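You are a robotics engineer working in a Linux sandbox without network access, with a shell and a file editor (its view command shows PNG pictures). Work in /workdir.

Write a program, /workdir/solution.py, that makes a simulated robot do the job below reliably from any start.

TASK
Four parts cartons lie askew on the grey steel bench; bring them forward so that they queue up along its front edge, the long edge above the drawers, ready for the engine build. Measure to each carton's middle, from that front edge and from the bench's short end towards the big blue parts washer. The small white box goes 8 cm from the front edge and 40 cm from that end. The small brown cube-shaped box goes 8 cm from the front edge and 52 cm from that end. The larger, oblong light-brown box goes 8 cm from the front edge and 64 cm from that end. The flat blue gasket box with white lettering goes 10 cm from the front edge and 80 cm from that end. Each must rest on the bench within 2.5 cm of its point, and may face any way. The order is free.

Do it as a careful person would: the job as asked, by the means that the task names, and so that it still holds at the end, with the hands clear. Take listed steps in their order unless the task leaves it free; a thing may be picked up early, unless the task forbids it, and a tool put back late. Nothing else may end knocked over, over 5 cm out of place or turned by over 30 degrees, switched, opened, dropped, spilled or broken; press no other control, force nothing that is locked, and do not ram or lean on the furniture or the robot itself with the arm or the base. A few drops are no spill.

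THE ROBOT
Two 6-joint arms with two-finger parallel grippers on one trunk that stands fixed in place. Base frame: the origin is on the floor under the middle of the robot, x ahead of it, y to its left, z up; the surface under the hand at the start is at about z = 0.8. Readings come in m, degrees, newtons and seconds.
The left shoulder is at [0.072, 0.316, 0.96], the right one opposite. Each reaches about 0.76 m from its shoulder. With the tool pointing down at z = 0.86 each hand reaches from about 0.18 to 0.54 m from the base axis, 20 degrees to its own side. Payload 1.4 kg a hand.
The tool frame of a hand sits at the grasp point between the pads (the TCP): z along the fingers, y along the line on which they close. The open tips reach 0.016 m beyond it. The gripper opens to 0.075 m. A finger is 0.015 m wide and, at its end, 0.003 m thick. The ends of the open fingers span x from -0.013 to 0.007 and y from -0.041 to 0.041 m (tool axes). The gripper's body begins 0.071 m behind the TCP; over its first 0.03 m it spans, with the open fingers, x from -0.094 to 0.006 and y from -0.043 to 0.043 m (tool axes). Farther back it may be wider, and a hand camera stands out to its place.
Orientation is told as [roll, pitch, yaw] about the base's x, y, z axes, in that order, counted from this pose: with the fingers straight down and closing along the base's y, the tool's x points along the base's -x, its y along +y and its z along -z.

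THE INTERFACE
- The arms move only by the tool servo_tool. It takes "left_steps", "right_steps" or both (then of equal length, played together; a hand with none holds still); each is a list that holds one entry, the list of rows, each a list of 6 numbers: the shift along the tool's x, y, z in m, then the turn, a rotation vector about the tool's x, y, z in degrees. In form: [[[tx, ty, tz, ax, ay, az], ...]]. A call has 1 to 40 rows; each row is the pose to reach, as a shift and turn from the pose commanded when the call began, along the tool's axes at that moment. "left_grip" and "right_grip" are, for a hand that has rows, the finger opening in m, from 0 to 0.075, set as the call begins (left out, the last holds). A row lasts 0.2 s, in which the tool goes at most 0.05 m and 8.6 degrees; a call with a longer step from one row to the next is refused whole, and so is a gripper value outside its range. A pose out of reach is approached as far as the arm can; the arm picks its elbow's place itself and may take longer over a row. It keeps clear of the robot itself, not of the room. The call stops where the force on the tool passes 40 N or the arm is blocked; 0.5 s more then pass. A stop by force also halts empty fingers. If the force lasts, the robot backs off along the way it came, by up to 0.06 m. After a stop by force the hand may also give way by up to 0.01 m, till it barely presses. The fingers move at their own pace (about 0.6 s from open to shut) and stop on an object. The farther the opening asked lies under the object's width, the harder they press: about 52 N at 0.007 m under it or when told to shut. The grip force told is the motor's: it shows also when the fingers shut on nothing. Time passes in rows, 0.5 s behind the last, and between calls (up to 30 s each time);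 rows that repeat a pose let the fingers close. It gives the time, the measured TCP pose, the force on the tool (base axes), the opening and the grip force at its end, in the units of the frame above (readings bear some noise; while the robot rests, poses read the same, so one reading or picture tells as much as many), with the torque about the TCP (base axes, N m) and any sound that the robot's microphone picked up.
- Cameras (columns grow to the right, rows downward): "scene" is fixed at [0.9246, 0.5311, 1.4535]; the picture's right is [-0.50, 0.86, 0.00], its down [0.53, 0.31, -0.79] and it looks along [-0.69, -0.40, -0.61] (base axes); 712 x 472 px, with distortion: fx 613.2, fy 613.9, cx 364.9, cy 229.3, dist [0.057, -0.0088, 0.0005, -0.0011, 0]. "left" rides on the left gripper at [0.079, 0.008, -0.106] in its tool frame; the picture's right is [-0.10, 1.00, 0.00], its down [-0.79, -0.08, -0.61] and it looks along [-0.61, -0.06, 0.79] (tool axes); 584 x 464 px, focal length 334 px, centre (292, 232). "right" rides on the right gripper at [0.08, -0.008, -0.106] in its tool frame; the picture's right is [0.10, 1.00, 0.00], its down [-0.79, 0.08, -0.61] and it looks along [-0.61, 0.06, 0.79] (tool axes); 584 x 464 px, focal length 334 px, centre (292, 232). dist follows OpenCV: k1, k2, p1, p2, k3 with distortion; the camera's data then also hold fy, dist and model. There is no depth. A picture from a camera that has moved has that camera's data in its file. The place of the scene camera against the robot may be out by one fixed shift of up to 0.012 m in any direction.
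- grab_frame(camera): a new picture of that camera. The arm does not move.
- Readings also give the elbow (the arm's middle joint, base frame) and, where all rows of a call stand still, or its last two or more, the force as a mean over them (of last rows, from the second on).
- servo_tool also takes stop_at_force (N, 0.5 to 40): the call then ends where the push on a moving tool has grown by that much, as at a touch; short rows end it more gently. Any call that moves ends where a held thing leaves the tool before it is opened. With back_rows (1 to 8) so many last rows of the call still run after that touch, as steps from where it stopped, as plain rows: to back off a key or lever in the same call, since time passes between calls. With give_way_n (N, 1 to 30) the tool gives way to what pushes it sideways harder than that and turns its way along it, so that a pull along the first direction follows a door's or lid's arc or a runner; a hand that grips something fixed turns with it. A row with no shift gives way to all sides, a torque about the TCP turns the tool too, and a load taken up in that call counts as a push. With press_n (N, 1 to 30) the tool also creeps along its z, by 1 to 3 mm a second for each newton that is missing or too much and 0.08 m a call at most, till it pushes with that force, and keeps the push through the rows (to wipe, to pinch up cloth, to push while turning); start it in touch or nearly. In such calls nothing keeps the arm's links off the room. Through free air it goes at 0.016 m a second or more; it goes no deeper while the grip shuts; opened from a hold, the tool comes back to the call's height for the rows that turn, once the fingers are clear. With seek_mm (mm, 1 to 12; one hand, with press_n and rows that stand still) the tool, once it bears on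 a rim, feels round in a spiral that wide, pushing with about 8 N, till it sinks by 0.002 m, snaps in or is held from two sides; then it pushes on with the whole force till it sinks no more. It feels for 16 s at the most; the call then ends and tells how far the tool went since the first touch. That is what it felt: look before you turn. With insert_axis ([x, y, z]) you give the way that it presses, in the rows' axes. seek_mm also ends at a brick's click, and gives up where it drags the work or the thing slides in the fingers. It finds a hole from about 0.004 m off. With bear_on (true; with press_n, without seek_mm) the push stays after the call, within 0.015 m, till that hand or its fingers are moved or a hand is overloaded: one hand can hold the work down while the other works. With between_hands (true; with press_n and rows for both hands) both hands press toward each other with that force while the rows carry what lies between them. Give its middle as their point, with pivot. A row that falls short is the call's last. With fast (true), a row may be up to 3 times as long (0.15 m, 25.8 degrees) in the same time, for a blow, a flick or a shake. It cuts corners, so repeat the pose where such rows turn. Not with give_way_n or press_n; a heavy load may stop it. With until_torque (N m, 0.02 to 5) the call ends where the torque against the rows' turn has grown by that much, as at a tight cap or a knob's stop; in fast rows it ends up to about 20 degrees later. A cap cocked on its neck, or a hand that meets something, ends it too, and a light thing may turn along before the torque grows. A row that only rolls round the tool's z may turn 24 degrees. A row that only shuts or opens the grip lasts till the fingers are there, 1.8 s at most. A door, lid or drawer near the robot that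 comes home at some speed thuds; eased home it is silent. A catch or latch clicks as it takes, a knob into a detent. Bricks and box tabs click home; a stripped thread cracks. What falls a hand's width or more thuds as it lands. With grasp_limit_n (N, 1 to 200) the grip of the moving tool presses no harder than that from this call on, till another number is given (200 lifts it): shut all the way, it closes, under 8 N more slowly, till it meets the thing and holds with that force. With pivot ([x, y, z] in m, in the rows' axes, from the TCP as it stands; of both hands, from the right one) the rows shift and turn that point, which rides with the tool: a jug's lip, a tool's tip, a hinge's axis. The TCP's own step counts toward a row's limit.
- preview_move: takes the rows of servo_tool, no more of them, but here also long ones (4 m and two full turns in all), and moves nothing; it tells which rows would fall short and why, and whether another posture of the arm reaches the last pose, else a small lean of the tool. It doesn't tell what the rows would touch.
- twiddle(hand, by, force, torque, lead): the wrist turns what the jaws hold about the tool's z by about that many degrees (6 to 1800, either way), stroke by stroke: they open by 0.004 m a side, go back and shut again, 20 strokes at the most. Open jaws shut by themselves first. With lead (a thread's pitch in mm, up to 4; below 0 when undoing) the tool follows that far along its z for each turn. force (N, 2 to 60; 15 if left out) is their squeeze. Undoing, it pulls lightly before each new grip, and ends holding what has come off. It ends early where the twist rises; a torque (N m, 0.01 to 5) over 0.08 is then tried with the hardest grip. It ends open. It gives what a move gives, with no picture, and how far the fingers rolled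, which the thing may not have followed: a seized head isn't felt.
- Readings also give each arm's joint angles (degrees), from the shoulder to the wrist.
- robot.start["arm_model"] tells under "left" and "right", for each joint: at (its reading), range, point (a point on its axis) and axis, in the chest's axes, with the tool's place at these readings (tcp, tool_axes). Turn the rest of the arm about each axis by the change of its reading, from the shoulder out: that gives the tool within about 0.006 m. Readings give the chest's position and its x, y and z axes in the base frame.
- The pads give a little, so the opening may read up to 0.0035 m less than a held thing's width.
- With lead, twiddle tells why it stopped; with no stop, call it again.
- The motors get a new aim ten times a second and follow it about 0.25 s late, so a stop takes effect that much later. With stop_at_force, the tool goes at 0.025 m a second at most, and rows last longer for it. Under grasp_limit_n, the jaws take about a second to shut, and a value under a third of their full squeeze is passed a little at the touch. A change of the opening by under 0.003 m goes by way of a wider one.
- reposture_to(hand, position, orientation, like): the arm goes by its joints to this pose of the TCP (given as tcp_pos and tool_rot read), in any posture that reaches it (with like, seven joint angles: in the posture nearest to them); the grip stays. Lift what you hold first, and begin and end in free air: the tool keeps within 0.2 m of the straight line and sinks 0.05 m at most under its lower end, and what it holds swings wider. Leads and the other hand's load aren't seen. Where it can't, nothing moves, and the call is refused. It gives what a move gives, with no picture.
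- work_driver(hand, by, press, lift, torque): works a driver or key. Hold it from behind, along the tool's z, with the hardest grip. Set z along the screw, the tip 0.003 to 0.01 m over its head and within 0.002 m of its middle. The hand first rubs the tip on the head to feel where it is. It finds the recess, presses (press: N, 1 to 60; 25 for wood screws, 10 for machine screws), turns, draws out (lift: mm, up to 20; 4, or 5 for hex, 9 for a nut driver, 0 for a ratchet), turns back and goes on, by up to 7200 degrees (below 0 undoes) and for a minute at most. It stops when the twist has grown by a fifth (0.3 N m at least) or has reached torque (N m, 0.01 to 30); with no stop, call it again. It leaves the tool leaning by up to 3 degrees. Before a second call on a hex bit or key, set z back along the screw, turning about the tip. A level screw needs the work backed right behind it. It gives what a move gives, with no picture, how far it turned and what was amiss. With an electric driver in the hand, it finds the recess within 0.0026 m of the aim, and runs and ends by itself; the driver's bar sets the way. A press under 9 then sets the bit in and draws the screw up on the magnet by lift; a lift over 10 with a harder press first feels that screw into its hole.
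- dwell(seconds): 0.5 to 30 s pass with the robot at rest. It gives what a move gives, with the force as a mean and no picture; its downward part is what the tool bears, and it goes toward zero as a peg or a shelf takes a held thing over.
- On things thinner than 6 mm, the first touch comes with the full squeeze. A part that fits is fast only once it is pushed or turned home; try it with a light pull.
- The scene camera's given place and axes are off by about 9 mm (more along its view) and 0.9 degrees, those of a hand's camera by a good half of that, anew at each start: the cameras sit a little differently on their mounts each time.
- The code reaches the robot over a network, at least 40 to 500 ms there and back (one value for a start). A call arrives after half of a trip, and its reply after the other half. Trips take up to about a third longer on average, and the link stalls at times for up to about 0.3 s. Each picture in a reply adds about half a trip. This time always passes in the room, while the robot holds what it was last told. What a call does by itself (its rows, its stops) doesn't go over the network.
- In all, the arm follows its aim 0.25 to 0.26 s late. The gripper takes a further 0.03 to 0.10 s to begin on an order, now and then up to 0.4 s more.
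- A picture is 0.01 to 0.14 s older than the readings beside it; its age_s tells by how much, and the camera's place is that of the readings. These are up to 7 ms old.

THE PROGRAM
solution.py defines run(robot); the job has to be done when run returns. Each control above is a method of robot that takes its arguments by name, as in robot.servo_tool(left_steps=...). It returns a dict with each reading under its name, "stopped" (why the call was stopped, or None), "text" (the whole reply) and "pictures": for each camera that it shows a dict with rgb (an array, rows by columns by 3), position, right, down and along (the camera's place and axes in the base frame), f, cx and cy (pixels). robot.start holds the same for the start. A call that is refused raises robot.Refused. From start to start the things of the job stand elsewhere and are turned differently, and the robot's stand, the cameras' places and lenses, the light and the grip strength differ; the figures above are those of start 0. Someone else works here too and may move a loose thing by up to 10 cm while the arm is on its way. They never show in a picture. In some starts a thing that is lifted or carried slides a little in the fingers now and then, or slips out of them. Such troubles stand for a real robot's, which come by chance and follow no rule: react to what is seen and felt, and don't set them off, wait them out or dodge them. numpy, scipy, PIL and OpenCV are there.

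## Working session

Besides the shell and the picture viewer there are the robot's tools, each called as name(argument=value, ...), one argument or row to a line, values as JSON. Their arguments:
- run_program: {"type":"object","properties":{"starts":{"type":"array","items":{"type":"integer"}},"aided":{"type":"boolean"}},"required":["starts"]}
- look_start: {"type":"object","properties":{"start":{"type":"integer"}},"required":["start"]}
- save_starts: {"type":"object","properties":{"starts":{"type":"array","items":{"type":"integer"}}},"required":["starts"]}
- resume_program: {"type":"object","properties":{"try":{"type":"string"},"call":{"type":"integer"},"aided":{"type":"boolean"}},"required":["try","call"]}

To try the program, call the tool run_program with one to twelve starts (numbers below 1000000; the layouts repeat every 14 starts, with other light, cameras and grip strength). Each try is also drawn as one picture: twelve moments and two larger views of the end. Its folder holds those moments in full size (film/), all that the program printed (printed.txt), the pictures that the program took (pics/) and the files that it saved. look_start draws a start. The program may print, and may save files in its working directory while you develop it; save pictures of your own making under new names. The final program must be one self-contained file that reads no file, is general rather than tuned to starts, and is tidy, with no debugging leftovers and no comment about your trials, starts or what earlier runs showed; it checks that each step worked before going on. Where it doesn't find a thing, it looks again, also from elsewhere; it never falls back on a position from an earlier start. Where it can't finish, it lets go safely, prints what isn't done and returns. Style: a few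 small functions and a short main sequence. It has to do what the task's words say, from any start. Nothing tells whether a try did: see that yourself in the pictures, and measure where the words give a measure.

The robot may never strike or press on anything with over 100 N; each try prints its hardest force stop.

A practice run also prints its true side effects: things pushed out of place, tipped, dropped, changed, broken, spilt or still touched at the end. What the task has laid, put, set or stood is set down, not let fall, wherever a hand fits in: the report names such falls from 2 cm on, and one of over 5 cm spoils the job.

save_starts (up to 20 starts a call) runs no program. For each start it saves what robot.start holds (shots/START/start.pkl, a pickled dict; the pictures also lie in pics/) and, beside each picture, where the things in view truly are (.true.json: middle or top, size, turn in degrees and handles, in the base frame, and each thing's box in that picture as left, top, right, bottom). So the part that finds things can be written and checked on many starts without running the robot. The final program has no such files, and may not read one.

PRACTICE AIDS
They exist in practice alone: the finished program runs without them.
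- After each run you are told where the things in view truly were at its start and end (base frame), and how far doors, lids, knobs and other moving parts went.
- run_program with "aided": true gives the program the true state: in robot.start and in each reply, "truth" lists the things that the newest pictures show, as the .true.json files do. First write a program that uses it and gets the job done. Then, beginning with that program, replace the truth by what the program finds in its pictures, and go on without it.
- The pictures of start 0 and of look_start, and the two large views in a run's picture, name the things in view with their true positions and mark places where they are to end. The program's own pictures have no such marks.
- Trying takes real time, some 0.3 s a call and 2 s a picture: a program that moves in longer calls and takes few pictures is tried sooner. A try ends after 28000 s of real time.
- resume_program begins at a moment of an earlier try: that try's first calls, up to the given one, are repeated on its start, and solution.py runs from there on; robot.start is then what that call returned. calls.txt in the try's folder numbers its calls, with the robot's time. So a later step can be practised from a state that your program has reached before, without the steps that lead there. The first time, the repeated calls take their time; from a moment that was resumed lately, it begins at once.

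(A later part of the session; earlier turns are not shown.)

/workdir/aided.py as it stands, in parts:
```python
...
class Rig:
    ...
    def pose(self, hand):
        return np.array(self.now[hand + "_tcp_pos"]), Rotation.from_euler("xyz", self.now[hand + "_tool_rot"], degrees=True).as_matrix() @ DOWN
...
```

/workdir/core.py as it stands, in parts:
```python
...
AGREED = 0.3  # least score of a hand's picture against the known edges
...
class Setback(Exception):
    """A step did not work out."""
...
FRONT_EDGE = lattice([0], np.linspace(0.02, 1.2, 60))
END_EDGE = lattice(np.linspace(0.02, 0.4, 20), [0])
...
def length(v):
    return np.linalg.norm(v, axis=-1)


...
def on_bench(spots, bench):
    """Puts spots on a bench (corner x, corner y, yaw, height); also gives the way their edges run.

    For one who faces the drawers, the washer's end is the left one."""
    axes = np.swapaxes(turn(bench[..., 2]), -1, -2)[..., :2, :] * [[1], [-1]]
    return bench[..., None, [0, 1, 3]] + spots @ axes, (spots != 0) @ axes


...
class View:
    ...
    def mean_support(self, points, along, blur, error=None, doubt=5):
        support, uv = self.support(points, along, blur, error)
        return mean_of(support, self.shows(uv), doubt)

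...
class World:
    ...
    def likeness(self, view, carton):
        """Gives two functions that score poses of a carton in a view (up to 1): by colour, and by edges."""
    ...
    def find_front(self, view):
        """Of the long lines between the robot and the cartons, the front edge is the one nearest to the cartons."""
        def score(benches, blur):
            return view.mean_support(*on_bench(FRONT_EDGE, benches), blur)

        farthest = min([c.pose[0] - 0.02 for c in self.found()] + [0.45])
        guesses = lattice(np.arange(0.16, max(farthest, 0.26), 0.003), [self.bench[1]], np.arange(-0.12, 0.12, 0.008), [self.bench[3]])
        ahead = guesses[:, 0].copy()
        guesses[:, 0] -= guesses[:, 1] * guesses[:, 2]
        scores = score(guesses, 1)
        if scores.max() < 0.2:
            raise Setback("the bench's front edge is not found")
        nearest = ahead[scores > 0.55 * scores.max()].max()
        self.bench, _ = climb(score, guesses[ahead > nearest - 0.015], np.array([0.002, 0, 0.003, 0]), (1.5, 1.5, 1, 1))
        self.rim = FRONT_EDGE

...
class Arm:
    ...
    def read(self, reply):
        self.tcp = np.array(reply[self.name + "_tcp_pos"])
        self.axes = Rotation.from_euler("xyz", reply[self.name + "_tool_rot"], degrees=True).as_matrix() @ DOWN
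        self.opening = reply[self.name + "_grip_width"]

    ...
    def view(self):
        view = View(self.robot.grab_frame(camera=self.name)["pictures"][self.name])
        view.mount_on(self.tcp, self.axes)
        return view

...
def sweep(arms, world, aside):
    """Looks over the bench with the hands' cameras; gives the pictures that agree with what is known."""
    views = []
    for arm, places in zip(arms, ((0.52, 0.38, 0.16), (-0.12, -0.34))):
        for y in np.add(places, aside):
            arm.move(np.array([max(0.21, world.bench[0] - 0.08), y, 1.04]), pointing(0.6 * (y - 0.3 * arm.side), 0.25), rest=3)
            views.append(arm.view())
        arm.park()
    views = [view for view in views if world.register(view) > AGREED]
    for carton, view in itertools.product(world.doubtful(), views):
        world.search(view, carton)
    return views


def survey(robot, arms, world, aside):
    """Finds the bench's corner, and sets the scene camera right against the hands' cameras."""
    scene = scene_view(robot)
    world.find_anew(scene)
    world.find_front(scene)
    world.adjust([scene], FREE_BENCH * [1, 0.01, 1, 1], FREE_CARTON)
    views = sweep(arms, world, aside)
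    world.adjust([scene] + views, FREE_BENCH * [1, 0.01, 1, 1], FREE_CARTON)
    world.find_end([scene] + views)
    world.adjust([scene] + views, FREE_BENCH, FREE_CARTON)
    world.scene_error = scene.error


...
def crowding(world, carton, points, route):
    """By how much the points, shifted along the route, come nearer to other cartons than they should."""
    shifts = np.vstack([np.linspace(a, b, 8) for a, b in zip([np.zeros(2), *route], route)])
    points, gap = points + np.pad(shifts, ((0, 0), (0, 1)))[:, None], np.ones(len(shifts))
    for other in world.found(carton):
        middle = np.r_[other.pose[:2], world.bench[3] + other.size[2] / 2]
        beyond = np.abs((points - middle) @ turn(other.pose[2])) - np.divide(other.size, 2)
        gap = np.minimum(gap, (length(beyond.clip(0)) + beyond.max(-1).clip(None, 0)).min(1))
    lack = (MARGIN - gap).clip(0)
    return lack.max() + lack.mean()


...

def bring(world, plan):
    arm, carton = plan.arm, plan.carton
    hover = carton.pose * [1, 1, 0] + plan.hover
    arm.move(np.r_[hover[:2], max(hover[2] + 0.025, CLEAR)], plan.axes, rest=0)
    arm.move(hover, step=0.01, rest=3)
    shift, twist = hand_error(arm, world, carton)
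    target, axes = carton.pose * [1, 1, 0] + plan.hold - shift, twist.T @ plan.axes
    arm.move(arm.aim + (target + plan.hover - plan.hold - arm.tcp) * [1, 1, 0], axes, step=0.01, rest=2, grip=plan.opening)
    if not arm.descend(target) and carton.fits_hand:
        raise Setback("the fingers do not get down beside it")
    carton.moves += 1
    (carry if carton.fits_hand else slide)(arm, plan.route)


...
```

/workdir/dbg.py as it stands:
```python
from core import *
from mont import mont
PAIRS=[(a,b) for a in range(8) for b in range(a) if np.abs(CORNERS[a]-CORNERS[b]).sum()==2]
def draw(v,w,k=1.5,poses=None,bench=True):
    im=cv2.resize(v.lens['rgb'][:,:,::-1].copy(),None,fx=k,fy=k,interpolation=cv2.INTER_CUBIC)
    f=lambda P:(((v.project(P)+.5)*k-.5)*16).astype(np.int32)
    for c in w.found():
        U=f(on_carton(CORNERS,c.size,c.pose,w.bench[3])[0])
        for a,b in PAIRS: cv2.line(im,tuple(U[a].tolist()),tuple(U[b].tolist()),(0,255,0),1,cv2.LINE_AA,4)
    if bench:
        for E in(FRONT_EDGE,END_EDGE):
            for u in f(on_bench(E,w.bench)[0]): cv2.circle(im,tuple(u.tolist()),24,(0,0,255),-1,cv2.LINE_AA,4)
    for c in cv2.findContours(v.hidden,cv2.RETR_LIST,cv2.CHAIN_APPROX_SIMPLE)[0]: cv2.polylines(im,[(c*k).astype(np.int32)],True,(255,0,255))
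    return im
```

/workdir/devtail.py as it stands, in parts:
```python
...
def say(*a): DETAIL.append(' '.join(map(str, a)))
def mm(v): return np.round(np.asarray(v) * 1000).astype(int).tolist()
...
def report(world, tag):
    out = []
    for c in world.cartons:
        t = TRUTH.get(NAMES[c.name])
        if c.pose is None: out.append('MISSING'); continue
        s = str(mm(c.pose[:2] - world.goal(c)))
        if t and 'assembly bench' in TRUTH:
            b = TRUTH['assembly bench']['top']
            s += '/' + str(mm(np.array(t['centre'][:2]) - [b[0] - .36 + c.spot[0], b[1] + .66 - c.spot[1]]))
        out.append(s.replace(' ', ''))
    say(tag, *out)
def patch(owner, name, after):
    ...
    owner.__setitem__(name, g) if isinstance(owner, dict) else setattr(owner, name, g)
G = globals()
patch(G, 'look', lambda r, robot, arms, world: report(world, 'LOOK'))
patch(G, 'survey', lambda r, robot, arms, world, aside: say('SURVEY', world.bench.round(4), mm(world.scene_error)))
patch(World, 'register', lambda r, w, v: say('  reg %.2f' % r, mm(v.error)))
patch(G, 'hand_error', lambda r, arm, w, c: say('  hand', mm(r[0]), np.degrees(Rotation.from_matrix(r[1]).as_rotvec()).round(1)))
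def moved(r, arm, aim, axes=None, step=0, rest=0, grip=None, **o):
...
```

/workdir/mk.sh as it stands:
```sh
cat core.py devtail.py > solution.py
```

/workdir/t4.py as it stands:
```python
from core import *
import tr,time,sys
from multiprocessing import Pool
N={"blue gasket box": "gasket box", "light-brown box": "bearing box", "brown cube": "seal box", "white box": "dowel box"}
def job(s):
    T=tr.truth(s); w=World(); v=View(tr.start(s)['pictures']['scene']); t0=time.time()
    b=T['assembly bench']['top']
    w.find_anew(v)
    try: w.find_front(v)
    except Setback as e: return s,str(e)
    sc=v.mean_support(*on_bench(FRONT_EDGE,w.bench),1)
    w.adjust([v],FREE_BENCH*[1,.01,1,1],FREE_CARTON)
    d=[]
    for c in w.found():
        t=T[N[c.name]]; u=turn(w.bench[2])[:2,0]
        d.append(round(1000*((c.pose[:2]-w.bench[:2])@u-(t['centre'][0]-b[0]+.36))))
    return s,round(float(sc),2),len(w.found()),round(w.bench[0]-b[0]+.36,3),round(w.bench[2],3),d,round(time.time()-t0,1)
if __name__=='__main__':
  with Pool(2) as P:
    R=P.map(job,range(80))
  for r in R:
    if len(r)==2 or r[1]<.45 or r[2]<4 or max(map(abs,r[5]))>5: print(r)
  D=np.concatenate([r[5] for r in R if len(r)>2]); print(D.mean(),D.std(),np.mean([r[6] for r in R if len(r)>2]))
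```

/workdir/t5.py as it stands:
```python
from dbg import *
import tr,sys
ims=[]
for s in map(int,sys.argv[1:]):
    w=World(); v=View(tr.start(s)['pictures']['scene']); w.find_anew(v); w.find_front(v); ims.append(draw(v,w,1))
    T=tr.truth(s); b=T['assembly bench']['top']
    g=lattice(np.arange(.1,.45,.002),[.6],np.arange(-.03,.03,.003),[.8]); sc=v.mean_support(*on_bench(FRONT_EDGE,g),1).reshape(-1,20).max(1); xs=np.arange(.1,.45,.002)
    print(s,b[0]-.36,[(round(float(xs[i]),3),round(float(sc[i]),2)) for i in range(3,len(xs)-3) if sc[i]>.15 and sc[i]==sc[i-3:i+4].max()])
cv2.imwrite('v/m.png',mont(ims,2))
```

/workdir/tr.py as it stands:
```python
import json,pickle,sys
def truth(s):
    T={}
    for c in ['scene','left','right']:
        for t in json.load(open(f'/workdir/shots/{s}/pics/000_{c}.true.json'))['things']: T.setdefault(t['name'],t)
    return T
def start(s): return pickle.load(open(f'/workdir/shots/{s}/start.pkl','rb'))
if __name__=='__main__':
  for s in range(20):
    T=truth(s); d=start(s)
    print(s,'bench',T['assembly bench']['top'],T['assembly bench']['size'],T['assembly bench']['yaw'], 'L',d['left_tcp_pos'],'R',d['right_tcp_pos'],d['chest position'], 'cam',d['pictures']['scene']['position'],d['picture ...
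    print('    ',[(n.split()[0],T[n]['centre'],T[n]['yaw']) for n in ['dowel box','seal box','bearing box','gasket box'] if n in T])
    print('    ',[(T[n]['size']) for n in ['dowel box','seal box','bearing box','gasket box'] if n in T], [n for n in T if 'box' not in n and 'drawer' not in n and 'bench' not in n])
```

```bash
cd /workdir; export OMP_NUM_THREADS=1 OPENBLAS_NUM_THREADS=1; python t5.py 37 17 45 57
```

```text
37 0.35 [(0.166, 0.35), (0.296, 0.23), (0.356, 0.47), (0.398, 0.17)]
17 0.30000000000000004 [(0.112, 0.62), (0.192, 0.56), (0.322, 0.42)]
45 0.30000000000000004 [(0.12, 0.25), (0.208, 0.58), (0.336, 0.42)]
57 0.30000000000000004 [(0.172, 0.48), (0.308, 0.37), (0.334, 0.15)]
```

View /workdir/v/m.png

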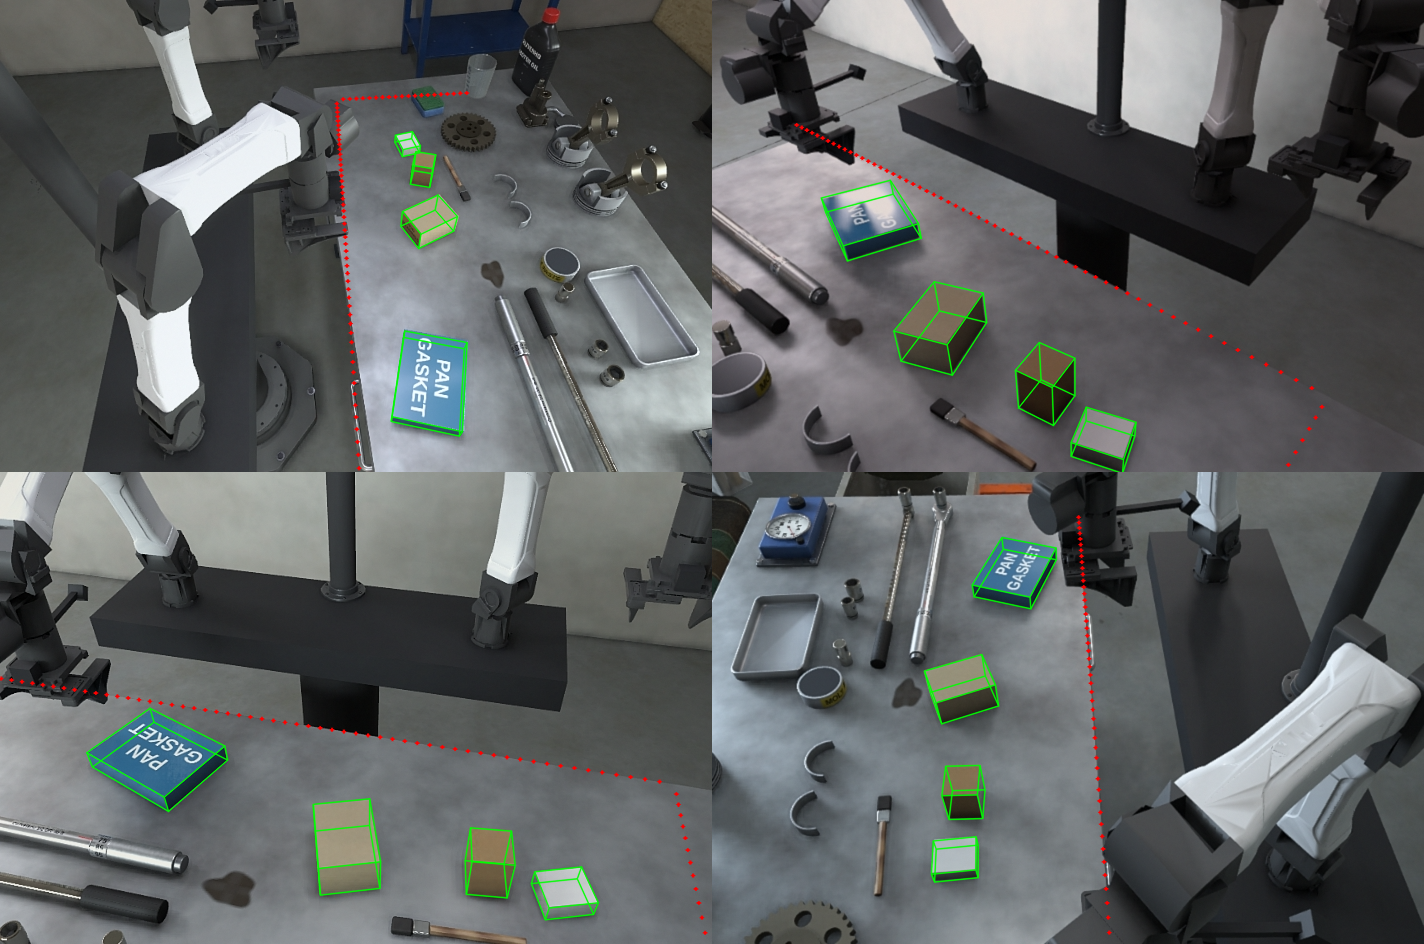

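```bash
cd /workdir; export OMP_NUM_THREADS=1 OPENBLAS_NUM_THREADS=1; python - <<'E'
s=open('core.py').read()
s=s.replace("guesses[ahead > nearest - 0.015]","guesses[ahead > nearest - 0.05]")
s=s.replace('''    world.scene_error = scene.error
''','''    for edge in (FRONT_EDGE, END_EDGE):
        if sum(view.mean_support(*on_bench(edge, world.bench), 1, doubt=3) > AGREED for view in [scene] + views) < 2:
            raise Setback("the pictures disagree about the bench's edges")
    world.scene_error = scene.error
''')
s=s.replace("((0.52, 0.38, 0.16), (-0.12, -0.34))","((0.52, 0.41, 0.16), (-0.12, -0.34))")
s=s.replace('''    shifts = np.vstack([np.linspace(a, b, 8) for a, b in zip([np.zeros(2), *route], route)])
''','''    shifts = np.vstack([np.linspace(a, b, int(length(b - a) / 0.015) + 2) for a, b in zip([np.zeros(2), *route], route)])
''')
s=s.replace("return lack.max() + lack.mean()","return lack.max() + lack.sum() / 10")
s=s.replace("    carton.moves += 1\n    (carry","    (carry")
s=s.replace('''        try:
            bring(world, plan)
''','''        plan.carton.moves += 1
        try:
            bring(world, plan)
''')
open('core.py','w').write(s)
s=open('devtail.py').read()
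s=s.replace("    say(tag, *out)","    say(tag, *out, [round(float(c.score), 2) for c in world.cartons])")
s=s.replace("patch(World, 'register'","patch(World, 'find_end', lambda r, w, vs: say('  end', [[round(float(v.mean_support(*on_bench(e, w.bench), 1, doubt=3)), 2) for v in vs] for e in (FRONT_EDGE, END_EDGE)]))\npatch(World, 'register'")
s=s.replace("say('  hand', mm(r[0]),","say('  hand', '%.2f' % w.likeness(LASTV[0], c)[1](c.pose[None], 1)[0], mm(r[0]),")
s=s.replace("G = globals()","G = globals()\nLASTV = [None]\npatch(Arm, 'view', lambda r, arm: LASTV.__setitem__(0, r))")
open('devtail.py','w').write(s)
E
python t4.py | sed 's/np.float64//g'; sh mk.sh
```

```text
(15, 0.34, 4, (0.004), (-0.001), [-2, -1, -1, -1], 8.3)
(17, 0.43, 4, (0.004), (0.017), [-2, 0, 0, 0], 9.6)
(40, 0.76, 3, (0.017), (0.01), [-2, -2, -2], 9.8)
(45, 0.44, 4, (0.024), (0.01), [-3, -2, -3, -2], 7.1)
(57, 0.38, 4, (0.005), (-0.007), [-2, -1, -2, -2], 7.3)
-1.1222570532915361 1.3625441523680786 8.129999999999999
```

run_program(
  starts=[40,2,4,37,17,7],
  aided=true,
)

```text
start 40: the program ran to its end; ended at 689 s after 227 calls; force stops 0; side effects: none; picture: runs/011_start40/film.png
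truly, at the start (base frame, m): dowel box middle [0.549, 0.412, 0.812], turned -139.0 degrees; assembly bench top [0.71, 0.04, 0.8], turned -90.0 degrees; seal box middle [0.553, 0.199, 0.834], turned -103.0 degrees; bearing box middle [0.54, 0.046, 0.827], turned -70.0 degrees; gasket box middle [0.479, -0.397, 0.815], turned -110.0 degrees; gasket drawer middle [0.541, 0.325, 0.682], slid to 0.0 (shut 0.0, open 0.36); paste brush middle [0.67, 0.262, 0.805], turned -85.0 degrees; torque setting grip middle [0.657, -0.149, 0.815], turned to 200.0 degrees (shut 0.0, open 300.0)
truly, at the end (base frame, m): dowel box middle [0.435, 0.304, 0.812], turned -139.0 degrees; assembly bench top [0.71, 0.04, 0.8], turned -90.0 degrees; seal box middle [0.434, 0.182, 0.834], turned -103.0 degrees; bearing box middle [0.434, 0.059, 0.827], turned -61.0 degrees; gasket box middle [0.45, -0.096, 0.815], turned -110.0 degrees
truly, parts that move: gasket drawer slides from 0 (shut) to 360 (open) mm: 0 at the start, 0 to 0 on the way, 0 at the end; torque setting grip turns from 0 (shut) to 300 (open) degrees: 200 at the start, 200 to 200 on the way, 200 at the end; fastener drawer slides from 0 (shut) to 360 (open) mm: 0 at the start, 0 to 0 on the way, 0 at the end; tester reset button slides from 0 (shut) to 4 (open) mm: -0 at the start, -0 to -0 on the way, -0 at the end; number 2 connecting rod turns from -28 (shut) to 28 (open) degrees: 28 at the start, 28 to 28 on the way, 28 at the end
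blue gasket box: it is no longer where it was seen
brown cube: the fingers do not get down beside it
brown cube: the fingers do not get down beside it
Done: blue gasket box, 0.1 cm from its point
Done: light-brown box, 0.6 cm from its point
Done: brown cube, 0.4 cm from its point
Done: white box, 0.5 cm from its point

start 2: the program ran to its end; ended at 511 s after 187 calls; force stops 0; side effects: none; picture: runs/011_start2/film.png
truly, at the start (base frame, m): dowel box middle [0.534, 0.444, 0.812], turned -129.0 degrees; assembly bench top [0.66, 0.04, 0.8], turned -90.0 degrees; seal box middle [0.515, 0.218, 0.834], turned 133.0 degrees; bearing box middle [0.505, 0.088, 0.827], turned -70.0 degrees; gasket box middle [0.415, -0.381, 0.815], turned -110.0 degrees; torque setting grip middle [0.607, -0.149, 0.815], turned to 200.0 degrees (shut 0.0, open 300.0); fastener drawer middle [0.491, -0.245, 0.682], slid to 0.0 (shut 0.0, open 0.36)
truly, at the end (base frame, m): dowel box middle [0.384, 0.305, 0.812], turned -130.0 degrees; assembly bench top [0.66, 0.04, 0.8], turned -90.0 degrees; seal box middle [0.382, 0.187, 0.834], turned 133.0 degrees; bearing box middle [0.385, 0.066, 0.827], turned -58.0 degrees; gasket box middle [0.4, -0.097, 0.815], turned -109.0 degrees
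truly, parts that move: torque setting grip turns from 0 (shut) to 300 (open) degrees: 200 at the start, 200 to 200 on the way, 200 at the end; fastener drawer slides from 0 (shut) to 360 (open) mm: 0 at the start, 0 to 0 on the way, 0 at the end; gasket drawer slides from 0 (shut) to 360 (open) mm: 0 at the start, 0 to 0 on the way, 0 at the end; tester reset button slides from 0 (shut) to 4 (open) mm: -0 at the start, -0 to -0 on the way, -0 at the end; number 2 connecting rod turns from -28 (shut) to 28 (open) degrees: 28 at the start, 28 to 28 on the way, 28 at the end; number 1 connecting rod turns from -28 (shut) to 28 (open) degrees: 28 at the start, 28 to 28 on the way, 28 at the end
blue gasket box: it is no longer where it was seen
Done: blue gasket box, 0.3 cm from its point
Done: light-brown box, 0.5 cm from its point
Done: brown cube, 0.4 cm from its point
Done: white box, 0.4 cm from its point

start 4: the program ran to its end; ended at 279 s after 117 calls; force stops 0; side effects: none; picture: runs/011_start4/film.png
truly, at the start (base frame, m): dowel box middle [0.515, 0.325, 0.812], turned 133.0 degrees; assembly bench top [0.66, -0.01, 0.8], turned -90.0 degrees; seal box middle [0.505, 0.107, 0.834], turned 83.0 degrees; bearing box middle [0.529, -0.024, 0.827], turned -70.0 degrees; gasket box middle [0.428, -0.361, 0.815], turned -110.0 degrees; sponge middle [0.62, 0.51, 0.816]; torque setting grip middle [0.607, -0.199, 0.815], turned to 200.0 degrees (shut 0.0, open 300.0)
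truly, at the end (base frame, m): dowel box middle [0.385, 0.247, 0.812], turned 132.0 degrees; assembly bench top [0.66, -0.01, 0.8], turned -90.0 degrees; seal box middle [0.386, 0.127, 0.834], turned 84.0 degrees; bearing box middle [0.382, 0.015, 0.827], turned -72.0 degrees; gasket box middle [0.399, -0.139, 0.815], turned -109.0 degrees
truly, parts that move: torque setting grip turns from 0 (shut) to 300 (open) degrees: 200 at the start, 200 to 200 on the way, 200 at the end; fastener drawer slides from 0 (shut) to 360 (open) mm: 0 at the start, 0 to 0 on the way, 0 at the end; tester reset button slides from 0 (shut) to 4 (open) mm: -0 at the start, -0 to -0 on the way, -0 at the end; gasket drawer slides from 0 (shut) to 360 (open) mm: 0 at the start, 0 to 0 on the way, 0 at the end; number 2 connecting rod turns from -28 (shut) to 28 (open) degrees: 28 at the start, 28 to 28 on the way, 28 at the end; number 1 connecting rod turns from -28 (shut) to 28 (open) degrees: 28 at the start, 28 to 28 on the way, 28 at the end
Done: blue gasket box, 0.8 cm from its point
Done: light-brown box, 0.2 cm from its point
Done: brown cube, 0.6 cm from its point
Done: white box, 0.5 cm from its point

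start 37: the program ran to its end; ended at 244 s after 99 calls; force stops 0; side effects: none; picture: runs/011_start37/film.png
truly, at the start (base frame, m): dowel box middle [0.574, 0.346, 0.812], turned -174.0 degrees; assembly bench top [0.71, -0.01, 0.8], turned -90.0 degrees; seal box middle [0.584, 0.227, 0.834], turned -25.0 degrees; bearing box middle [0.562, 0.071, 0.827], turned -70.0 degrees; gasket box middle [0.477, -0.275, 0.815], turned -110.0 degrees
truly, at the end (base frame, m): dowel box middle [0.432, 0.25, 0.812], turned -174.0 degrees; assembly bench top [0.71, -0.01, 0.8], turned -90.0 degrees; seal box middle [0.436, 0.126, 0.834], turned -26.0 degrees; bearing box middle [0.436, 0.012, 0.827], turned -51.0 degrees; gasket box middle [0.452, -0.144, 0.815], turned -109.0 degrees
truly, parts that move: fastener drawer slides from 0 (shut) to 360 (open) mm: 0 at the start, 0 to 0 on the way, 0 at the end; torque setting grip turns from 0 (shut) to 300 (open) degrees: 200 at the start, 200 to 200 on the way, 200 at the end; gasket drawer slides from 0 (shut) to 360 (open) mm: 0 at the start, 0 to 0 on the way, 0 at the end; number 2 connecting rod turns from -28 (shut) to 28 (open) degrees: 28 at the start, 28 to 28 on the way, 28 at the end
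Done: blue gasket box, 0.1 cm from its point
Done: light-brown box, 0.5 cm from its point
Done: brown cube, 0.8 cm from its point
Done: white box, 0.2 cm from its point

start 17: the program ran to its end; ended at 275 s after 106 calls; force stops 0; side effects: none; picture: runs/011_start17/film.png
truly, at the start (base frame, m): dowel box middle [0.539, 0.431, 0.812], turned -161.0 degrees; assembly bench top [0.66, 0.09, 0.8], turned -90.0 degrees; seal box middle [0.533, 0.338, 0.834], turned 8.0 degrees; bearing box middle [0.544, 0.158, 0.827], turned -70.0 degrees; gasket box middle [0.438, -0.161, 0.815], turned -110.0 degrees; torque wrench middle [0.603, -0.337, 0.818], turned 89.0 degrees; fastener drawer middle [0.491, -0.195, 0.682], slid to 0.0 (shut 0.0, open 0.36); socket middle [0.6, -0.49, 0.845], turned 89.0 degrees; breaker bar middle [0.675, -0.266, 0.818], turned 90.0 degrees; torque setting grip middle [0.607, -0.099, 0.815], turned to 200.0 degrees (shut 0.0, open 300.0); socket middle [0.675, -0.49, 0.844], turned 90.0 degrees; socket middle [0.745, -0.22, 0.82], turned -90.0 degrees; socket middle [0.745, -0.17, 0.82], turned -90.0 degrees; new valve lifter middle [0.735, -0.05, 0.824], turned -90.0 degrees
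truly, at the end (base frame, m): dowel box middle [0.377, 0.352, 0.812], turned -160.0 degrees; assembly bench top [0.66, 0.09, 0.8], turned -90.0 degrees; seal box middle [0.384, 0.231, 0.834], turned 8.0 degrees; bearing box middle [0.386, 0.114, 0.827], turned -40.0 degrees; gasket box middle [0.401, -0.041, 0.815], turned -109.0 degrees
truly, parts that move: fastener drawer slides from 0 (shut) to 360 (open) mm: 0 at the start, 0 to 0 on the way, 0 at the end; torque setting grip turns from 0 (shut) to 300 (open) degrees: 200 at the start, 200 to 200 on the way, 200 at the end; gasket drawer slides from 0 (shut) to 360 (open) mm: 0 at the start, 0 to 0 on the way, 0 at the end; number 2 connecting rod turns from -28 (shut) to 28 (open) degrees: 28 at the start, 28 to 28 on the way, 28 at the end; number 1 connecting rod turns from -28 (shut) to 28 (open) degrees: 28 at the start, 28 to 28 on the way, 28 at the end
brown cube: it is no longer where it was seen
Done: blue gasket box, 0.5 cm from its point
Done: light-brown box, 0.5 cm from its point
Done: brown cube, 0.4 cm from its point
Done: white box, 0.4 cm from its point

start 7: the program ran to its end; ended at 417 s after 152 calls; force stops 0; side effects: none; picture: runs/011_start7/film.png
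truly, at the start (base frame, m): dowel box middle [0.486, 0.502, 0.812], turned 134.0 degrees; assembly bench top [0.61, 0.09, 0.8], turned -90.0 degrees; seal box middle [0.481, 0.255, 0.834], turned 127.0 degrees; bearing box middle [0.45, 0.151, 0.827], turned -70.0 degrees; gasket box middle [0.372, -0.167, 0.815], turned -110.0 degrees; torque wrench middle [0.553, -0.337, 0.818], turned 89.0 degrees; fastener drawer middle [0.441, -0.195, 0.682], slid to 0.0 (shut 0.0, open 0.36); breaker bar middle [0.625, -0.266, 0.818], turned 90.0 degrees; socket middle [0.55, -0.49, 0.845], turned 89.0 degrees; torque setting grip middle [0.557, -0.099, 0.815], turned to 200.0 degrees (shut 0.0, open 300.0); socket middle [0.625, -0.49, 0.844], turned 90.0 degrees; socket middle [0.695, -0.22, 0.82], turned -90.0 degrees; socket middle [0.695, -0.17, 0.82], turned -90.0 degrees; new valve lifter middle [0.685, -0.05, 0.824], turned -90.0 degrees; gasket drawer middle [0.441, 0.375, 0.682], slid to 0.0 (shut 0.0, open 0.36); sponge middle [0.57, 0.61, 0.816]
truly, at the end (base frame, m): dowel box middle [0.333, 0.358, 0.812], turned 133.0 degrees; assembly bench top [0.61, 0.09, 0.8], turned -90.0 degrees; seal box middle [0.334, 0.236, 0.834], turned 126.0 degrees; bearing box middle [0.334, 0.114, 0.827], turned -54.0 degrees; gasket box middle [0.352, -0.04, 0.815], turned -109.0 degrees
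truly, parts that move: fastener drawer slides from 0 (shut) to 360 (open) mm: 0 at the start, 0 to 0 on the way, 0 at the end; torque setting grip turns from 0 (shut) to 300 (open) degrees: 200 at the start, 200 to 200 on the way, 200 at the end; gasket drawer slides from 0 (shut) to 360 (open) mm: 0 at the start, 0 to 0 on the way, 0 at the end; number 1 connecting rod turns from -28 (shut) to 28 (open) degrees: 28 at the start, 28 to 28 on the way, 28 at the end; number 2 connecting rod turns from -28 (shut) to 28 (open) degrees: 28 at the start, 28 to 28 on the way, 28 at the end
white box: the fingers do not get down beside it
Done: blue gasket box, 0.5 cm from its point
Done: light-brown box, 0.3 cm from its point
Done: brown cube, 0.4 cm from its point
Done: white box, 0.6 cm from its point
```

```bash
cd /workdir; for s in 40 2 4 37 17 7; do echo == $s; grep -v '^    ' runs/011_start$s/detail.txt | grep -v '^  reg' | cut -c1-150; done
```

```text
== 40
  end [[0.77, 0.82, 0.81, 0.82, 0.8, 0.84], [0.0, 0.67, 0.71, 0.0, 0.0, 0.0]]
SURVEY [0.3471 0.7026 0.0078 0.7983] [3, 13, 3, 5, 17, -6]
LOOK [31,-303]/[29,-297] [111,-16]/[110,-14] [124,18]/[123,19] [118,113]/[119,112] [0.76, 0.61, 0.69, 0.65]
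PLAN blue gasket box right cost 0.40 lean -0.0 yaw 0.0 at [485, -400] route [[-31, 303]]
  SETBACK in hand_error it is no longer where it was seen
LOOK [-14,-259]/[-16,-253] [111,-16]/[110,-14] [124,18]/[123,19] [119,113]/[119,112] [0.81, 0.61, 0.67, 0.65]
PLAN brown cube left cost 0.63 lean 15.0 yaw -12.0 at [555, 201] route [[-124, -18]]
  hand 0.79 [-1, 5, -3] [ 2.4  1.9 -3.6]
LOOK [-14,-259]/[-16,-253] [111,-16]/[110,-14] [124,18]/[123,19] [119,113]/[119,112] [0.79, 0.61, 0.67, 0.65]
PLAN white box left cost 0.65 lean 20.0 yaw -49.0 at [549, 416] route [[-119, -113]]
  hand 0.63 [0, 0, -4] [ 0.5  1.3 -4.1]
LOOK [-14,-260]/[-16,-253] [111,-17]/[110,-14] [124,18]/[123,19] [5,3]/[5,4] [0.81, 0.61, 0.67, 0.63]
PLAN light-brown box left cost 0.88 lean 25.0 yaw -15.0 at [543, 47] route [[-111, 17]]
  hand 0.83 [4, 7, -5] [ 3.8  1.6 -3.8]
LOOK [-14,-260]/[-16,-253] [29,-9]/[29,-6] [124,18]/[123,19] [5,3]/[5,4] [0.78, 0.65, 0.68, 0.63]
PLAN light-brown box left cost 1.59 lean -0.0 yaw 60.0 at [461, 54] route [[-29, 9]]
  hand 0.79 [-1, 5, -2] [ 1.4  1.9 -4.7]
LOOK [-14,-259]/[-16,-253] [4,-5]/[4,-1] [124,18]/[123,19] [5,3]/[5,4] [0.77, 0.64, 0.67, 0.63]
PLAN brown cube left cost 1.63 lean 15.0 yaw -12.0 at [555, 201] route [[-124, -18]]
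  hand 0.82 [0, 5, -3] [ 2.4  2.  -3.9]
LOOK [-14,-259]/[-16,-253] [4,-5]/[4,-1] [124,18]/[123,19] [5,3]/[5,4] [0.81, 0.64, 0.69, 0.63]
PLAN blue gasket box right cost 2.61 lean -0.0 yaw 0.0 at [439, -356] route [[14, 259]]
  hand 0.82 [4, -1, 1] [ 0.3  0.7 -1.9]
LOOK [0,-1]/[0,4] [4,-5]/[4,-1] [124,18]/[123,19] [5,3]/[5,4] [0.66, 0.63, 0.68, 0.63]
PLAN brown cube left cost 2.63 lean 15.0 yaw -12.0 at [555, 201] route [[-124, -18]]
  hand 0.80 [0, 4, -4] [ 2.6  2.3 -4.1]
LOOK [0,-1]/[0,4] [4,-5]/[4,-1] [4,-1]/[4,2] [5,3]/[5,4] [0.66, 0.63, 0.75, 0.63]
== 2
  end [[0.83, 0.84, 0.87, 0.85, 0.84, 0.79], [0.71, 0.67, 0.71, 0.0, 0.0, 0.0]]
SURVEY [0.2958 0.7082 0.005  0.7973] [9, -7, 10, 4, 6, 2]
LOOK [16,-289]/[15,-281] [125,23]/[125,28] [136,35]/[135,38] [154,143]/[154,144] [0.79, 0.73, 0.75, 0.6]
PLAN blue gasket box right cost 0.41 lean -0.0 yaw 0.0 at [416, -380] route [[-16, 289]]
  SETBACK in hand_error it is no longer where it was seen
LOOK [52,-240]/[50,-233] [125,24]/[125,28] [136,35]/[135,38] [154,143]/[154,144] [0.8, 0.74, 0.76, 0.6]
PLAN white box left cost 0.54 lean 15.0 yaw -39.0 at [532, 451] route [[-154, -143]]
  hand 0.65 [-3, 3, -5] [-2.8  2.5  0.3]
LOOK [52,-240]/[50,-233] [125,23]/[125,28] [136,35]/[135,38] [4,1]/[4,5] [0.8, 0.74, 0.75, 0.64]
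PLAN brown cube left cost 0.57 lean 10.0 yaw 44.0 at [514, 223] route [[-136, -35]]
  hand 0.82 [-2, 9, -3] [-0.4  3.8  0. ]
LOOK [52,-241]/[50,-233] [126,24]/[125,28] [3,3]/[2,7] [4,2]/[4,5] [0.8, 0.73, 0.81, 0.64]
PLAN light-brown box left cost 0.69 lean 15.0 yaw 0.0 at [505, 92] route [[-126, -24]]
  hand 0.79 [0, 11, -5] [0.7 3.4 0.1]
LOOK [52,-241]/[50,-233] [15,5]/[14,10] [2,3]/[2,7] [4,2]/[4,5] [0.8, 0.74, 0.8, 0.64]
PLAN light-brown box left cost 1.43 lean -0.0 yaw 0.0 at [394, 74] route [[-15, -5]]
  hand 0.83 [2, 12, -2] [1.2 3.  0.2]
LOOK [52,-241]/[50,-233] [5,1]/[5,6] [2,3]/[2,7] [4,2]/[4,5] [0.8, 0.75, 0.79, 0.64]
PLAN blue gasket box right cost 2.47 lean -0.0 yaw 0.0 at [452, -332] route [[-52, 241]]
  hand 0.79 [2, 2, -1] [0.6 2.  0.3]
LOOK [0,-3]/[0,3] [5,1]/[5,6] [2,3]/[2,7] [4,2]/[4,5] [0.79, 0.75, 0.8, 0.64]
== 4
  end [[0.61, 0.83, 0.84, 0.8, 0.79, 0.77], [0.59, 0.75, 0.47, 0.0, 0.46, 0.0]]
SURVEY [0.3027 0.6487 0.0008 0.7975] [17, 1, -6, 3, 1, -1]
LOOK [28,-216]/[28,-211] [150,-37]/[149,-34] [125,-24]/[125,-23] [136,75]/[135,75] [0.75, 0.63, 0.65, 0.61]
PLAN blue gasket box right cost 0.40 lean -0.0 yaw 0.0 at [432, -367] route [[-28, 216]]
  hand 0.82 [3, -6, -1] [ 1.7 -4.   1.4]
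LOOK [-1,8]/[-1,11] [150,-37]/[149,-34] [125,-24]/[125,-23] [136,75]/[135,75] [0.59, 0.63, 0.65, 0.61]
PLAN white box left cost 0.42 lean 5.0 yaw 44.0 at [519, 324] route [[-136, -75]]
  hand 0.71 [2, 1, 0] [-0.3 -1.  -0.3]
LOOK [-2,8]/[-1,11] [150,-37]/[149,-34] [125,-24]/[125,-23] [4,-3]/[5,-3] [0.58, 0.63, 0.65, 0.6]
PLAN brown cube left cost 0.63 lean 15.0 yaw -6.0 at [508, 105] route [[-125, 24]]
  hand 0.83 [1, -3, -1] [ 0.2 -1.5 -1. ]
LOOK [-1,8]/[-1,11] [150,-37]/[149,-34] [0,-2]/[2,0] [4,-3]/[5,-3] [0.58, 0.63, 0.65, 0.58]
PLAN light-brown box right cost 2.16 lean 25.0 yaw 15.0 at [533, -28] route [[-75, 79], [-150, 37]]
  hand 0.78 [1, -3, 1] [ 2.1 -1.   2.3]
LOOK [-1,8]/[-1,11] [20,13]/[22,16] [0,-1]/[2,0] [4,-3]/[5,-3] [0.7, 0.66, 0.65, 0.58]
PLAN light-brown box left cost 2.08 lean -0.0 yaw 15.0 at [403, 22] route [[-20, -13]]
  hand 0.80 [1, -4, -3] [-0.3 -1.3 -1.2]
LOOK [-2,8]/[-1,11] [0,2]/[2,5] [52,9]/[53,10] [4,-3]/[5,-3] [0.69, 0.65, 0.65, 0.59]
PLAN brown cube left cost 1.37 lean -0.0 yaw -5.0 at [435, 138] route [[-52, -9]]
  hand 0.84 [2, -2, -2] [-0.4 -1.5 -1.1]
LOOK [-2,8]/[-1,11] [0,2]/[2,5] [4,-4]/[6,-3] [4,-3]/[5,-3] [0.7, 0.65, 0.64, 0.58]
== 37
  end [[0.81, 0.82, 0.83, 0.77, 0.75, 0.82], [0.74, 0.75, 0.67, 0.0, 0.0, 0.0]]
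SURVEY [ 0.3576  0.6498 -0.0054  0.796 ] [4, -1, -17, 1, -1, 4]
LOOK [25,-131]/[27,-125] [133,58]/[132,61] [155,94]/[154,97] [145,94]/[144,96] [0.76, 0.59, 0.65, 0.59]
PLAN blue gasket box right cost 0.35 lean -0.0 yaw 0.0 at [478, -282] route [[-25, 131]]
  hand 0.82 [1, -6, -2] [-0.2 -1.4 -0.7]
LOOK [1,2]/[2,7] [132,58]/[132,61] [155,94]/[154,97] [145,94]/[144,96] [0.76, 0.59, 0.64, 0.58]
PLAN brown cube left cost 0.84 lean 25.0 yaw -27.0 at [590, 223] route [[-155, -94]]
  hand 0.71 [4, -2, 2] [ 0.5 -2.1 -1.3]
LOOK [1,2]/[2,7] [132,58]/[132,61] [5,-7]/[6,-4] [145,94]/[144,96] [0.76, 0.6, 0.68, 0.61]
PLAN white box left cost 1.00 lean 20.0 yaw 6.0 at [580, 344] route [[-145, -94]]
  hand 0.69 [4, -1, 2] [ 0.4 -1.2 -0.5]
LOOK [1,2]/[2,7] [132,58]/[132,61] [5,-7]/[6,-4] [2,-1]/[2,0] [0.76, 0.59, 0.68, 0.64]
PLAN light-brown box left cost 1.11 lean 30.0 yaw 0.0 at [567, 67] route [[-132, -58]]
  hand 0.81 [1, -6, 2] [-0.9 -1.3 -1.2]
LOOK [1,1]/[2,6] [15,-4]/[16,-1] [5,-6]/[6,-4] [2,-1]/[2,0] [0.75, 0.58, 0.69, 0.64]
PLAN light-brown box left cost 3.98 lean -0.0 yaw 75.0 at [449, 5] route [[-15, 4]]
  hand 0.74 [0, -8, -2] [-1.1 -1.6 -1.2]
LOOK [1,1]/[2,6] [5,-1]/[6,2] [5,-7]/[6,-4] [2,-1]/[2,0] [0.75, 0.57, 0.68, 0.64]
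== 17
  end [[0.55, 0.85, 0.81, 0.77, 0.82, 0.78], [0.0, 0.54, 0.7, 0.0, 0.0, 0.0]]
SURVEY [0.3016 0.7527 0.0028 0.7955] [5, 6, 10, -3, 7, -11]
LOOK [38,-116]/[38,-111] [164,45]/[164,48] [153,106]/[153,108] [159,80]/[159,81] [0.69, 0.73, 0.79, 0.76]
PLAN blue gasket box right cost 0.45 lean -0.0 yaw 0.0 at [442, -163] route [[-38, 116]]
  hand 0.80 [3, -2, -3] [-1.5 -0.9  3.6]
LOOK [1,5]/[1,9] [164,45]/[164,48] [153,106]/[153,108] [159,80]/[159,81] [0.76, 0.75, 0.79, 0.76]
PLAN brown cube left cost 0.67 lean 10.0 yaw 9.0 at [536, 339] route [[-153, -106]]
  SETBACK in hand_error it is no longer where it was seen
LOOK [1,4]/[1,9] [164,45]/[164,48] [68,52]/[68,55] [159,80]/[159,81] [0.77, 0.75, 0.79, 0.76]
PLAN white box left cost 1.18 lean -180.0 yaw 70.0 at [542, 433] route [[-159, -80]]
  hand 0.60 [3, 1, -1] [-2.   2.5 -0.1]
LOOK [1,4]/[1,9] [164,45]/[164,48] [68,52]/[68,55] [-4,0]/[-3,2] [0.76, 0.74, 0.78, 0.71]
PLAN brown cube left cost 1.27 lean -0.0 yaw 8.0 at [451, 285] route [[-68, -52]]
  hand 0.79 [3, 1, -4] [ 0.5 -1.8 -2. ]
LOOK [1,4]/[1,9] [164,45]/[164,48] [3,-3]/[4,1] [-4,0]/[-3,2] [0.76, 0.74, 0.77, 0.7]
PLAN light-brown box left cost 1.32 lean 20.0 yaw 0.0 at [548, 158] route [[-123, -23], [-164, -45]]
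  hand 0.82 [2, 0, -1] [ 1.4 -1.6 -1.5]
LOOK [1,5]/[1,9] [33,6]/[33,10] [3,-3]/[4,1] [-4,0]/[-3,2] [0.59, 0.75, 0.77, 0.7]
PLAN light-brown box left cost 3.99 lean -0.0 yaw 0.0 at [417, 119] route [[-33, -6]]
  hand 0.81 [3, -1, -4] [ 0.3 -1.7 -2. ]
LOOK [1,5]/[1,9] [5,0]/[6,4] [3,-3]/[4,1] [-4,0]/[-3,2] [0.66, 0.75, 0.77, 0.7]
== 7
  end [[0.66, 0.84, 0.83, 0.81, 0.83, 0.8], [0.67, 0.69, 0.7, 0.0, 0.0, 0.0]]
SURVEY [ 2.513e-01  7.547e-01 -7.000e-04  7.972e-01] [11, -4, 0, 12, -7, -3]
LOOK [21,-123]/[22,-117] [120,37]/[120,41] [152,22]/[151,25] [157,151]/[156,152] [0.79, 0.72, 0.79, 0.6]
PLAN light-brown box left cost 0.45 lean -0.0 yaw 0.0 at [451, 151] route [[-120, -37]]
  hand 0.77 [3, 3, -2] [ 4.3  0.  -2.4]
LOOK [21,-123]/[22,-117] [15,9]/[16,13] [151,22]/[151,25] [157,151]/[156,152] [0.79, 0.74, 0.79, 0.6]
PLAN white box left cost 0.51 lean 10.0 yaw 44.0 at [488, 505] route [[-157, -151]]
  hand 0.70 [0, -1, -3] [ 1.9  3.9 -0.6]
LOOK [21,-123]/[22,-117] [15,9]/[16,13] [151,22]/[151,25] [157,151]/[156,152] [0.79, 0.74, 0.78, 0.61]
PLAN blue gasket box right cost 1.04 lean -0.0 yaw 0.0 at [372, -169] route [[-21, 123]]
  hand 0.80 [1, -2, -1] [-1.3 -0.7  0.7]
LOOK [2,5]/[2,10] [15,9]/[16,13] [151,22]/[151,25] [157,151]/[156,152] [0.81, 0.73, 0.69, 0.6]
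PLAN brown cube left cost 1.06 lean -0.0 yaw 36.0 at [482, 256] route [[-151, -22]]
  hand 0.81 [0, 1, -2] [ 3.5  1.4 -2.9]
LOOK [2,5]/[2,10] [15,9]/[16,13] [3,3]/[4,6] [157,151]/[156,152] [0.81, 0.74, 0.56, 0.6]
PLAN white box left cost 1.51 lean 10.0 yaw 43.0 at [488, 505] route [[-157, -151]]
  hand 0.71 [1, -1, -4] [ 1.9  4.1 -2.4]
LOOK [2,5]/[2,10] [15,9]/[16,13] [3,3]/[4,6] [2,5]/[3,8] [0.81, 0.74, 0.57, 0.65]
PLAN light-brown box left cost 3.36 lean -0.0 yaw 0.0 at [346, 124] route [[-15, -9]]
  hand 0.81 [4, 5, -3] [ 4.4 -0.8 -2.5]
LOOK [2,5]/[2,10] [3,0]/[4,4] [3,3]/[4,6] [2,5]/[3,8] [0.81, 0.73, 0.57, 0.65]
```

```bash
cd /workdir; grep -A12 'PLAN brown' runs/011_start40/detail.txt | cut -c1-130; grep -A12 'PLAN white' runs/011_start7/detail.txt | cut -c1-130
```

```text
PLAN brown cube left cost 0.63 lean 15.0 yaw -12.0 at [555, 201] route [[-124, -18]]
     48  182.2 l [539, 205, 931] err [0, 6, -4] rot 0.5 F [10.9, -1.7, 1.7] g 0.0747  
     49  184.2 l [539, 205, 906] err [-2, 4, -11] rot 1.4 F [3.6, -0.3, -0.2] g 0.0747  
  reg 0.83 [0, 6, -3, 38, 36, -78]
  hand 0.79 [-1, 5, -3] [ 2.4  1.9 -3.6]
     51  187.5 l [541, 195, 906] err [-1, 6, -12] rot 1.6 F [6.6, -0.7, 0.7] g 0.0747  
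     52  189.1 l [548, 192, 885] err [0, 6, 3] rot 0.8 F [-7.0, 1.8, -0.4] g 0.0747  
     53  190.3 l [548, 198, 885] err [1, 3, 0] rot 0.2 F [1.4, 0.1, 1.2] g 0.0747  
     54  192.0 l [548, 198, 935] err [0, 1, -1] rot 0.2 F [-13.6, 3.4, -3.6] g 0.0747  
     55  196.6 l [140, 500, 1000] err [0, -2, 1] rot 0.5 F [-1.6, -2.4, -2.9] g 0.0747  
     57  207.5 l [267, 481, 1040] err [-4, 1, -2] rot 0.9 F [-2.3, -0.8, -3.3] g 0.0747  
     59  210.4 l [267, 371, 1040] err [2, 7, 1] rot 0.4 F [1.1, 0.8, 2.1] g 0.0747  
     61  214.4 l [267, 121, 1040] err [-3, 3, 0] rot 0.5 F [-1.0, 2.8, -2.3] g 0.0747  
--
PLAN brown cube left cost 1.63 lean 15.0 yaw -12.0 at [555, 201] route [[-124, -18]]
    150  496.4 l [539, 204, 931] err [-3, 2, 1] rot 0.7 F [-12.5, 2.4, -3.2] g 0.075  
    151  498.4 l [539, 204, 906] err [-2, 2, -1] rot 0.5 F [2.6, 0.3, 0.3] g 0.075  
  reg 0.82 [0, 6, -3, 37, 37, -76]
  hand 0.82 [0, 5, -3] [ 2.4  2.  -3.9]
    153  501.4 l [541, 197, 906] err [-3, 4, -11] rot 2.1 F [8.4, -0.6, 1.1] g 0.075  
    154  503.1 l [549, 195, 885] err [0, 4, 6] rot 1.0 F [-0.4, 1.0, 1.0] g 0.075  
    155  504.2 l [549, 199, 885] err [-1, 2, 0] rot 0.5 F [2.0, -0.4, 1.9] g 0.075  
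    156  505.9 l [549, 199, 935] err [-1, 1, 2] rot 0.6 F [1.4, 0.4, 0.6] g 0.075  
    157  510.5 l [140, 500, 1000] err [4, -4, 0] rot 0.5 F [0.1, -2.6, -2.4] g 0.075  
    159  520.9 l [267, 500, 1040] err [-5, 2, 0] rot 0.8 F [-2.1, -1.1, -1.5] g 0.075  
    161  523.7 l [267, 390, 1040] err [-2, 1, 0] rot 0.8 F [0.7, 1.6, 2.3] g 0.075  
    163  527.6 l [267, 140, 1040] err [-5, 2, 0] rot 0.8 F [-1.1, 2.3, -2.0] g 0.075  
--
PLAN brown cube left cost 2.63 lean 15.0 yaw -12.0 at [555, 201] route [[-124, -18]]
    199  631.2 l [539, 204, 931] err [2, 6, 0] rot 0.5 F [-12.1, 2.6, -4.0] g 0.075  
    200  633.2 l [539, 204, 906] err [2, 6, -7] rot 1.3 F [7.8, -0.2, 0.0] g 0.075  
  reg 0.80 [1, 5, -3, 39, 43, -79]
  hand 0.80 [0, 4, -4] [ 2.6  2.3 -4.1]
    202  635.8 l [537, 194, 906] err [1, 9, -8] rot 1.6 F [6.5, -0.2, 1.4] g 0.075  
    203  637.4 l [544, 191, 885] err [4, 8, 4] rot 0.4 F [-3.3, 0.6, 0.8] g 0.075  
    204  639.1 l [548, 189, 863] err [3, 8, 5] rot 0.5 F [-0.2, 0.6, 1.4] g 0.075  
    205  640.8 l [551, 189, 845] err [3, 7, 5] rot 0.3 F [-0.9, 0.6, 1.5] g 0.075  
    206  643.8 l [551, 189, 845] err [3, 5, 2] rot 0.3 F [-0.4, 0.5, 1.8] g 0.0496  
    207  645.5 l [551, 189, 873] err [-2, 6, -11] rot 1.3 F [-1.4, 1.1, -2.2] g 0.0496  
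    208  647.6 l [492, 180, 873] err [-2, 6, -11] rot 1.7 F [6.2, 0.0, -0.2] g 0.0496  
    209  649.6 l [433, 172, 873] err [-2, 8, -8] rot 1.7 F [4.5, -0.4, -1.9] g 0.0496  
PLAN white box left cost 0.51 lean 10.0 yaw 44.0 at [488, 505] route [[-157, -151]]
     57  178.0 l [482, 500, 920] err [0, 3, 6] rot 0.8 F [-11.2, -5.1, -3.6] g 0.075  
     58  180.6 l [482, 500, 863] err [2, 5, 9] rot 1.0 F [1.3, 1.1, 1.0] g 0.075  
  reg 0.67 [-1, -3, -3, 37, 54, -38]
  hand 0.70 [0, -1, -3] [ 1.9  3.9 -0.6]
     60  183.5 l [480, 498, 863] err [-2, 1, -8] rot 1.6 F [4.9, 2.5, -0.7] g 0.075  
     61  185.1 l [486, 504, 843] err [0, 3, 7] rot 0.9 F [-3.3, -2.2, 1.0] g 0.075  
     62  186.2 l [486, 507, 843] err [2, 3, 6] rot 0.7 F [-0.8, -0.9, 0.9] g 0.075  
     63  188.2 l [486, 507, 929] err [1, 3, -2] rot 0.3 F [-2.0, -1.2, -2.9] g 0.075  
     64  191.6 l [140, 500, 1000] err [2, 2, 3] rot 0.5 F [1.5, 2.5, 1.6] g 0.075  
     66  200.6 l [210, 547, 1040] err [-5, -1, 0] rot 0.7 F [-1.8, -3.3, -2.7] g 0.075  
     68  203.5 l [210, 437, 1040] err [0, 2, 1] rot 0.4 F [0.6, 0.6, 1.4] g 0.075  
     70  207.3 l [210, 187, 1040] err [-6, 0, 0] rot 0.8 F [-0.5, 1.8, -3.2] g 0.075  
--
PLAN white box left cost 1.51 lean 10.0 yaw 43.0 at [488, 505] route [[-157, -151]]
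    122  355.1 l [483, 500, 920] err [-1, 1, 4] rot 0.6 F [-5.1, -2.1, -0.8] g 0.0748  
    123  357.6 l [483, 500, 863] err [0, 3, 6] rot 0.5 F [-0.1, 0.4, 0.8] g 0.0748  
  reg 0.68 [1, -3, -3, 34, 70, -60]
  hand 0.71 [1, -1, -4] [ 1.9  4.1 -2.4]
    125  360.5 l [481, 500, 863] err [-3, 0, -8] rot 1.6 F [5.3, 1.6, -1.2] g 0.0748  
    126  362.0 l [487, 506, 842] err [-1, 1, 4] rot 0.2 F [1.3, -0.2, -0.1] g 0.0748  
    127  363.7 l [489, 507, 821] err [2, 2, 8] rot 0.8 F [0.1, -0.4, 1.0] g 0.0748  
    128  366.3 l [489, 507, 821] err [1, 2, 5] rot 0.3 F [-4.7, -3.5, 0.2] g 0.0498  
    129  368.1 l [489, 507, 851] err [-4, -1, -11] rot 1.6 F [-1.9, -0.4, -3.3] g 0.0498  
    130  370.1 l [446, 465, 851] err [-2, 1, -5] rot 1.2 F [5.1, 3.3, -0.6] g 0.0498  
    131  372.0 l [403, 423, 851] err [-2, 1, -4] rot 1.1 F [5.1, 2.0, -0.4] g 0.0498  
    132  373.9 l [360, 381, 851] err [-1, 1, -2] rot 1.1 F [4.1, 2.8, -0.9] g 0.0498  
```

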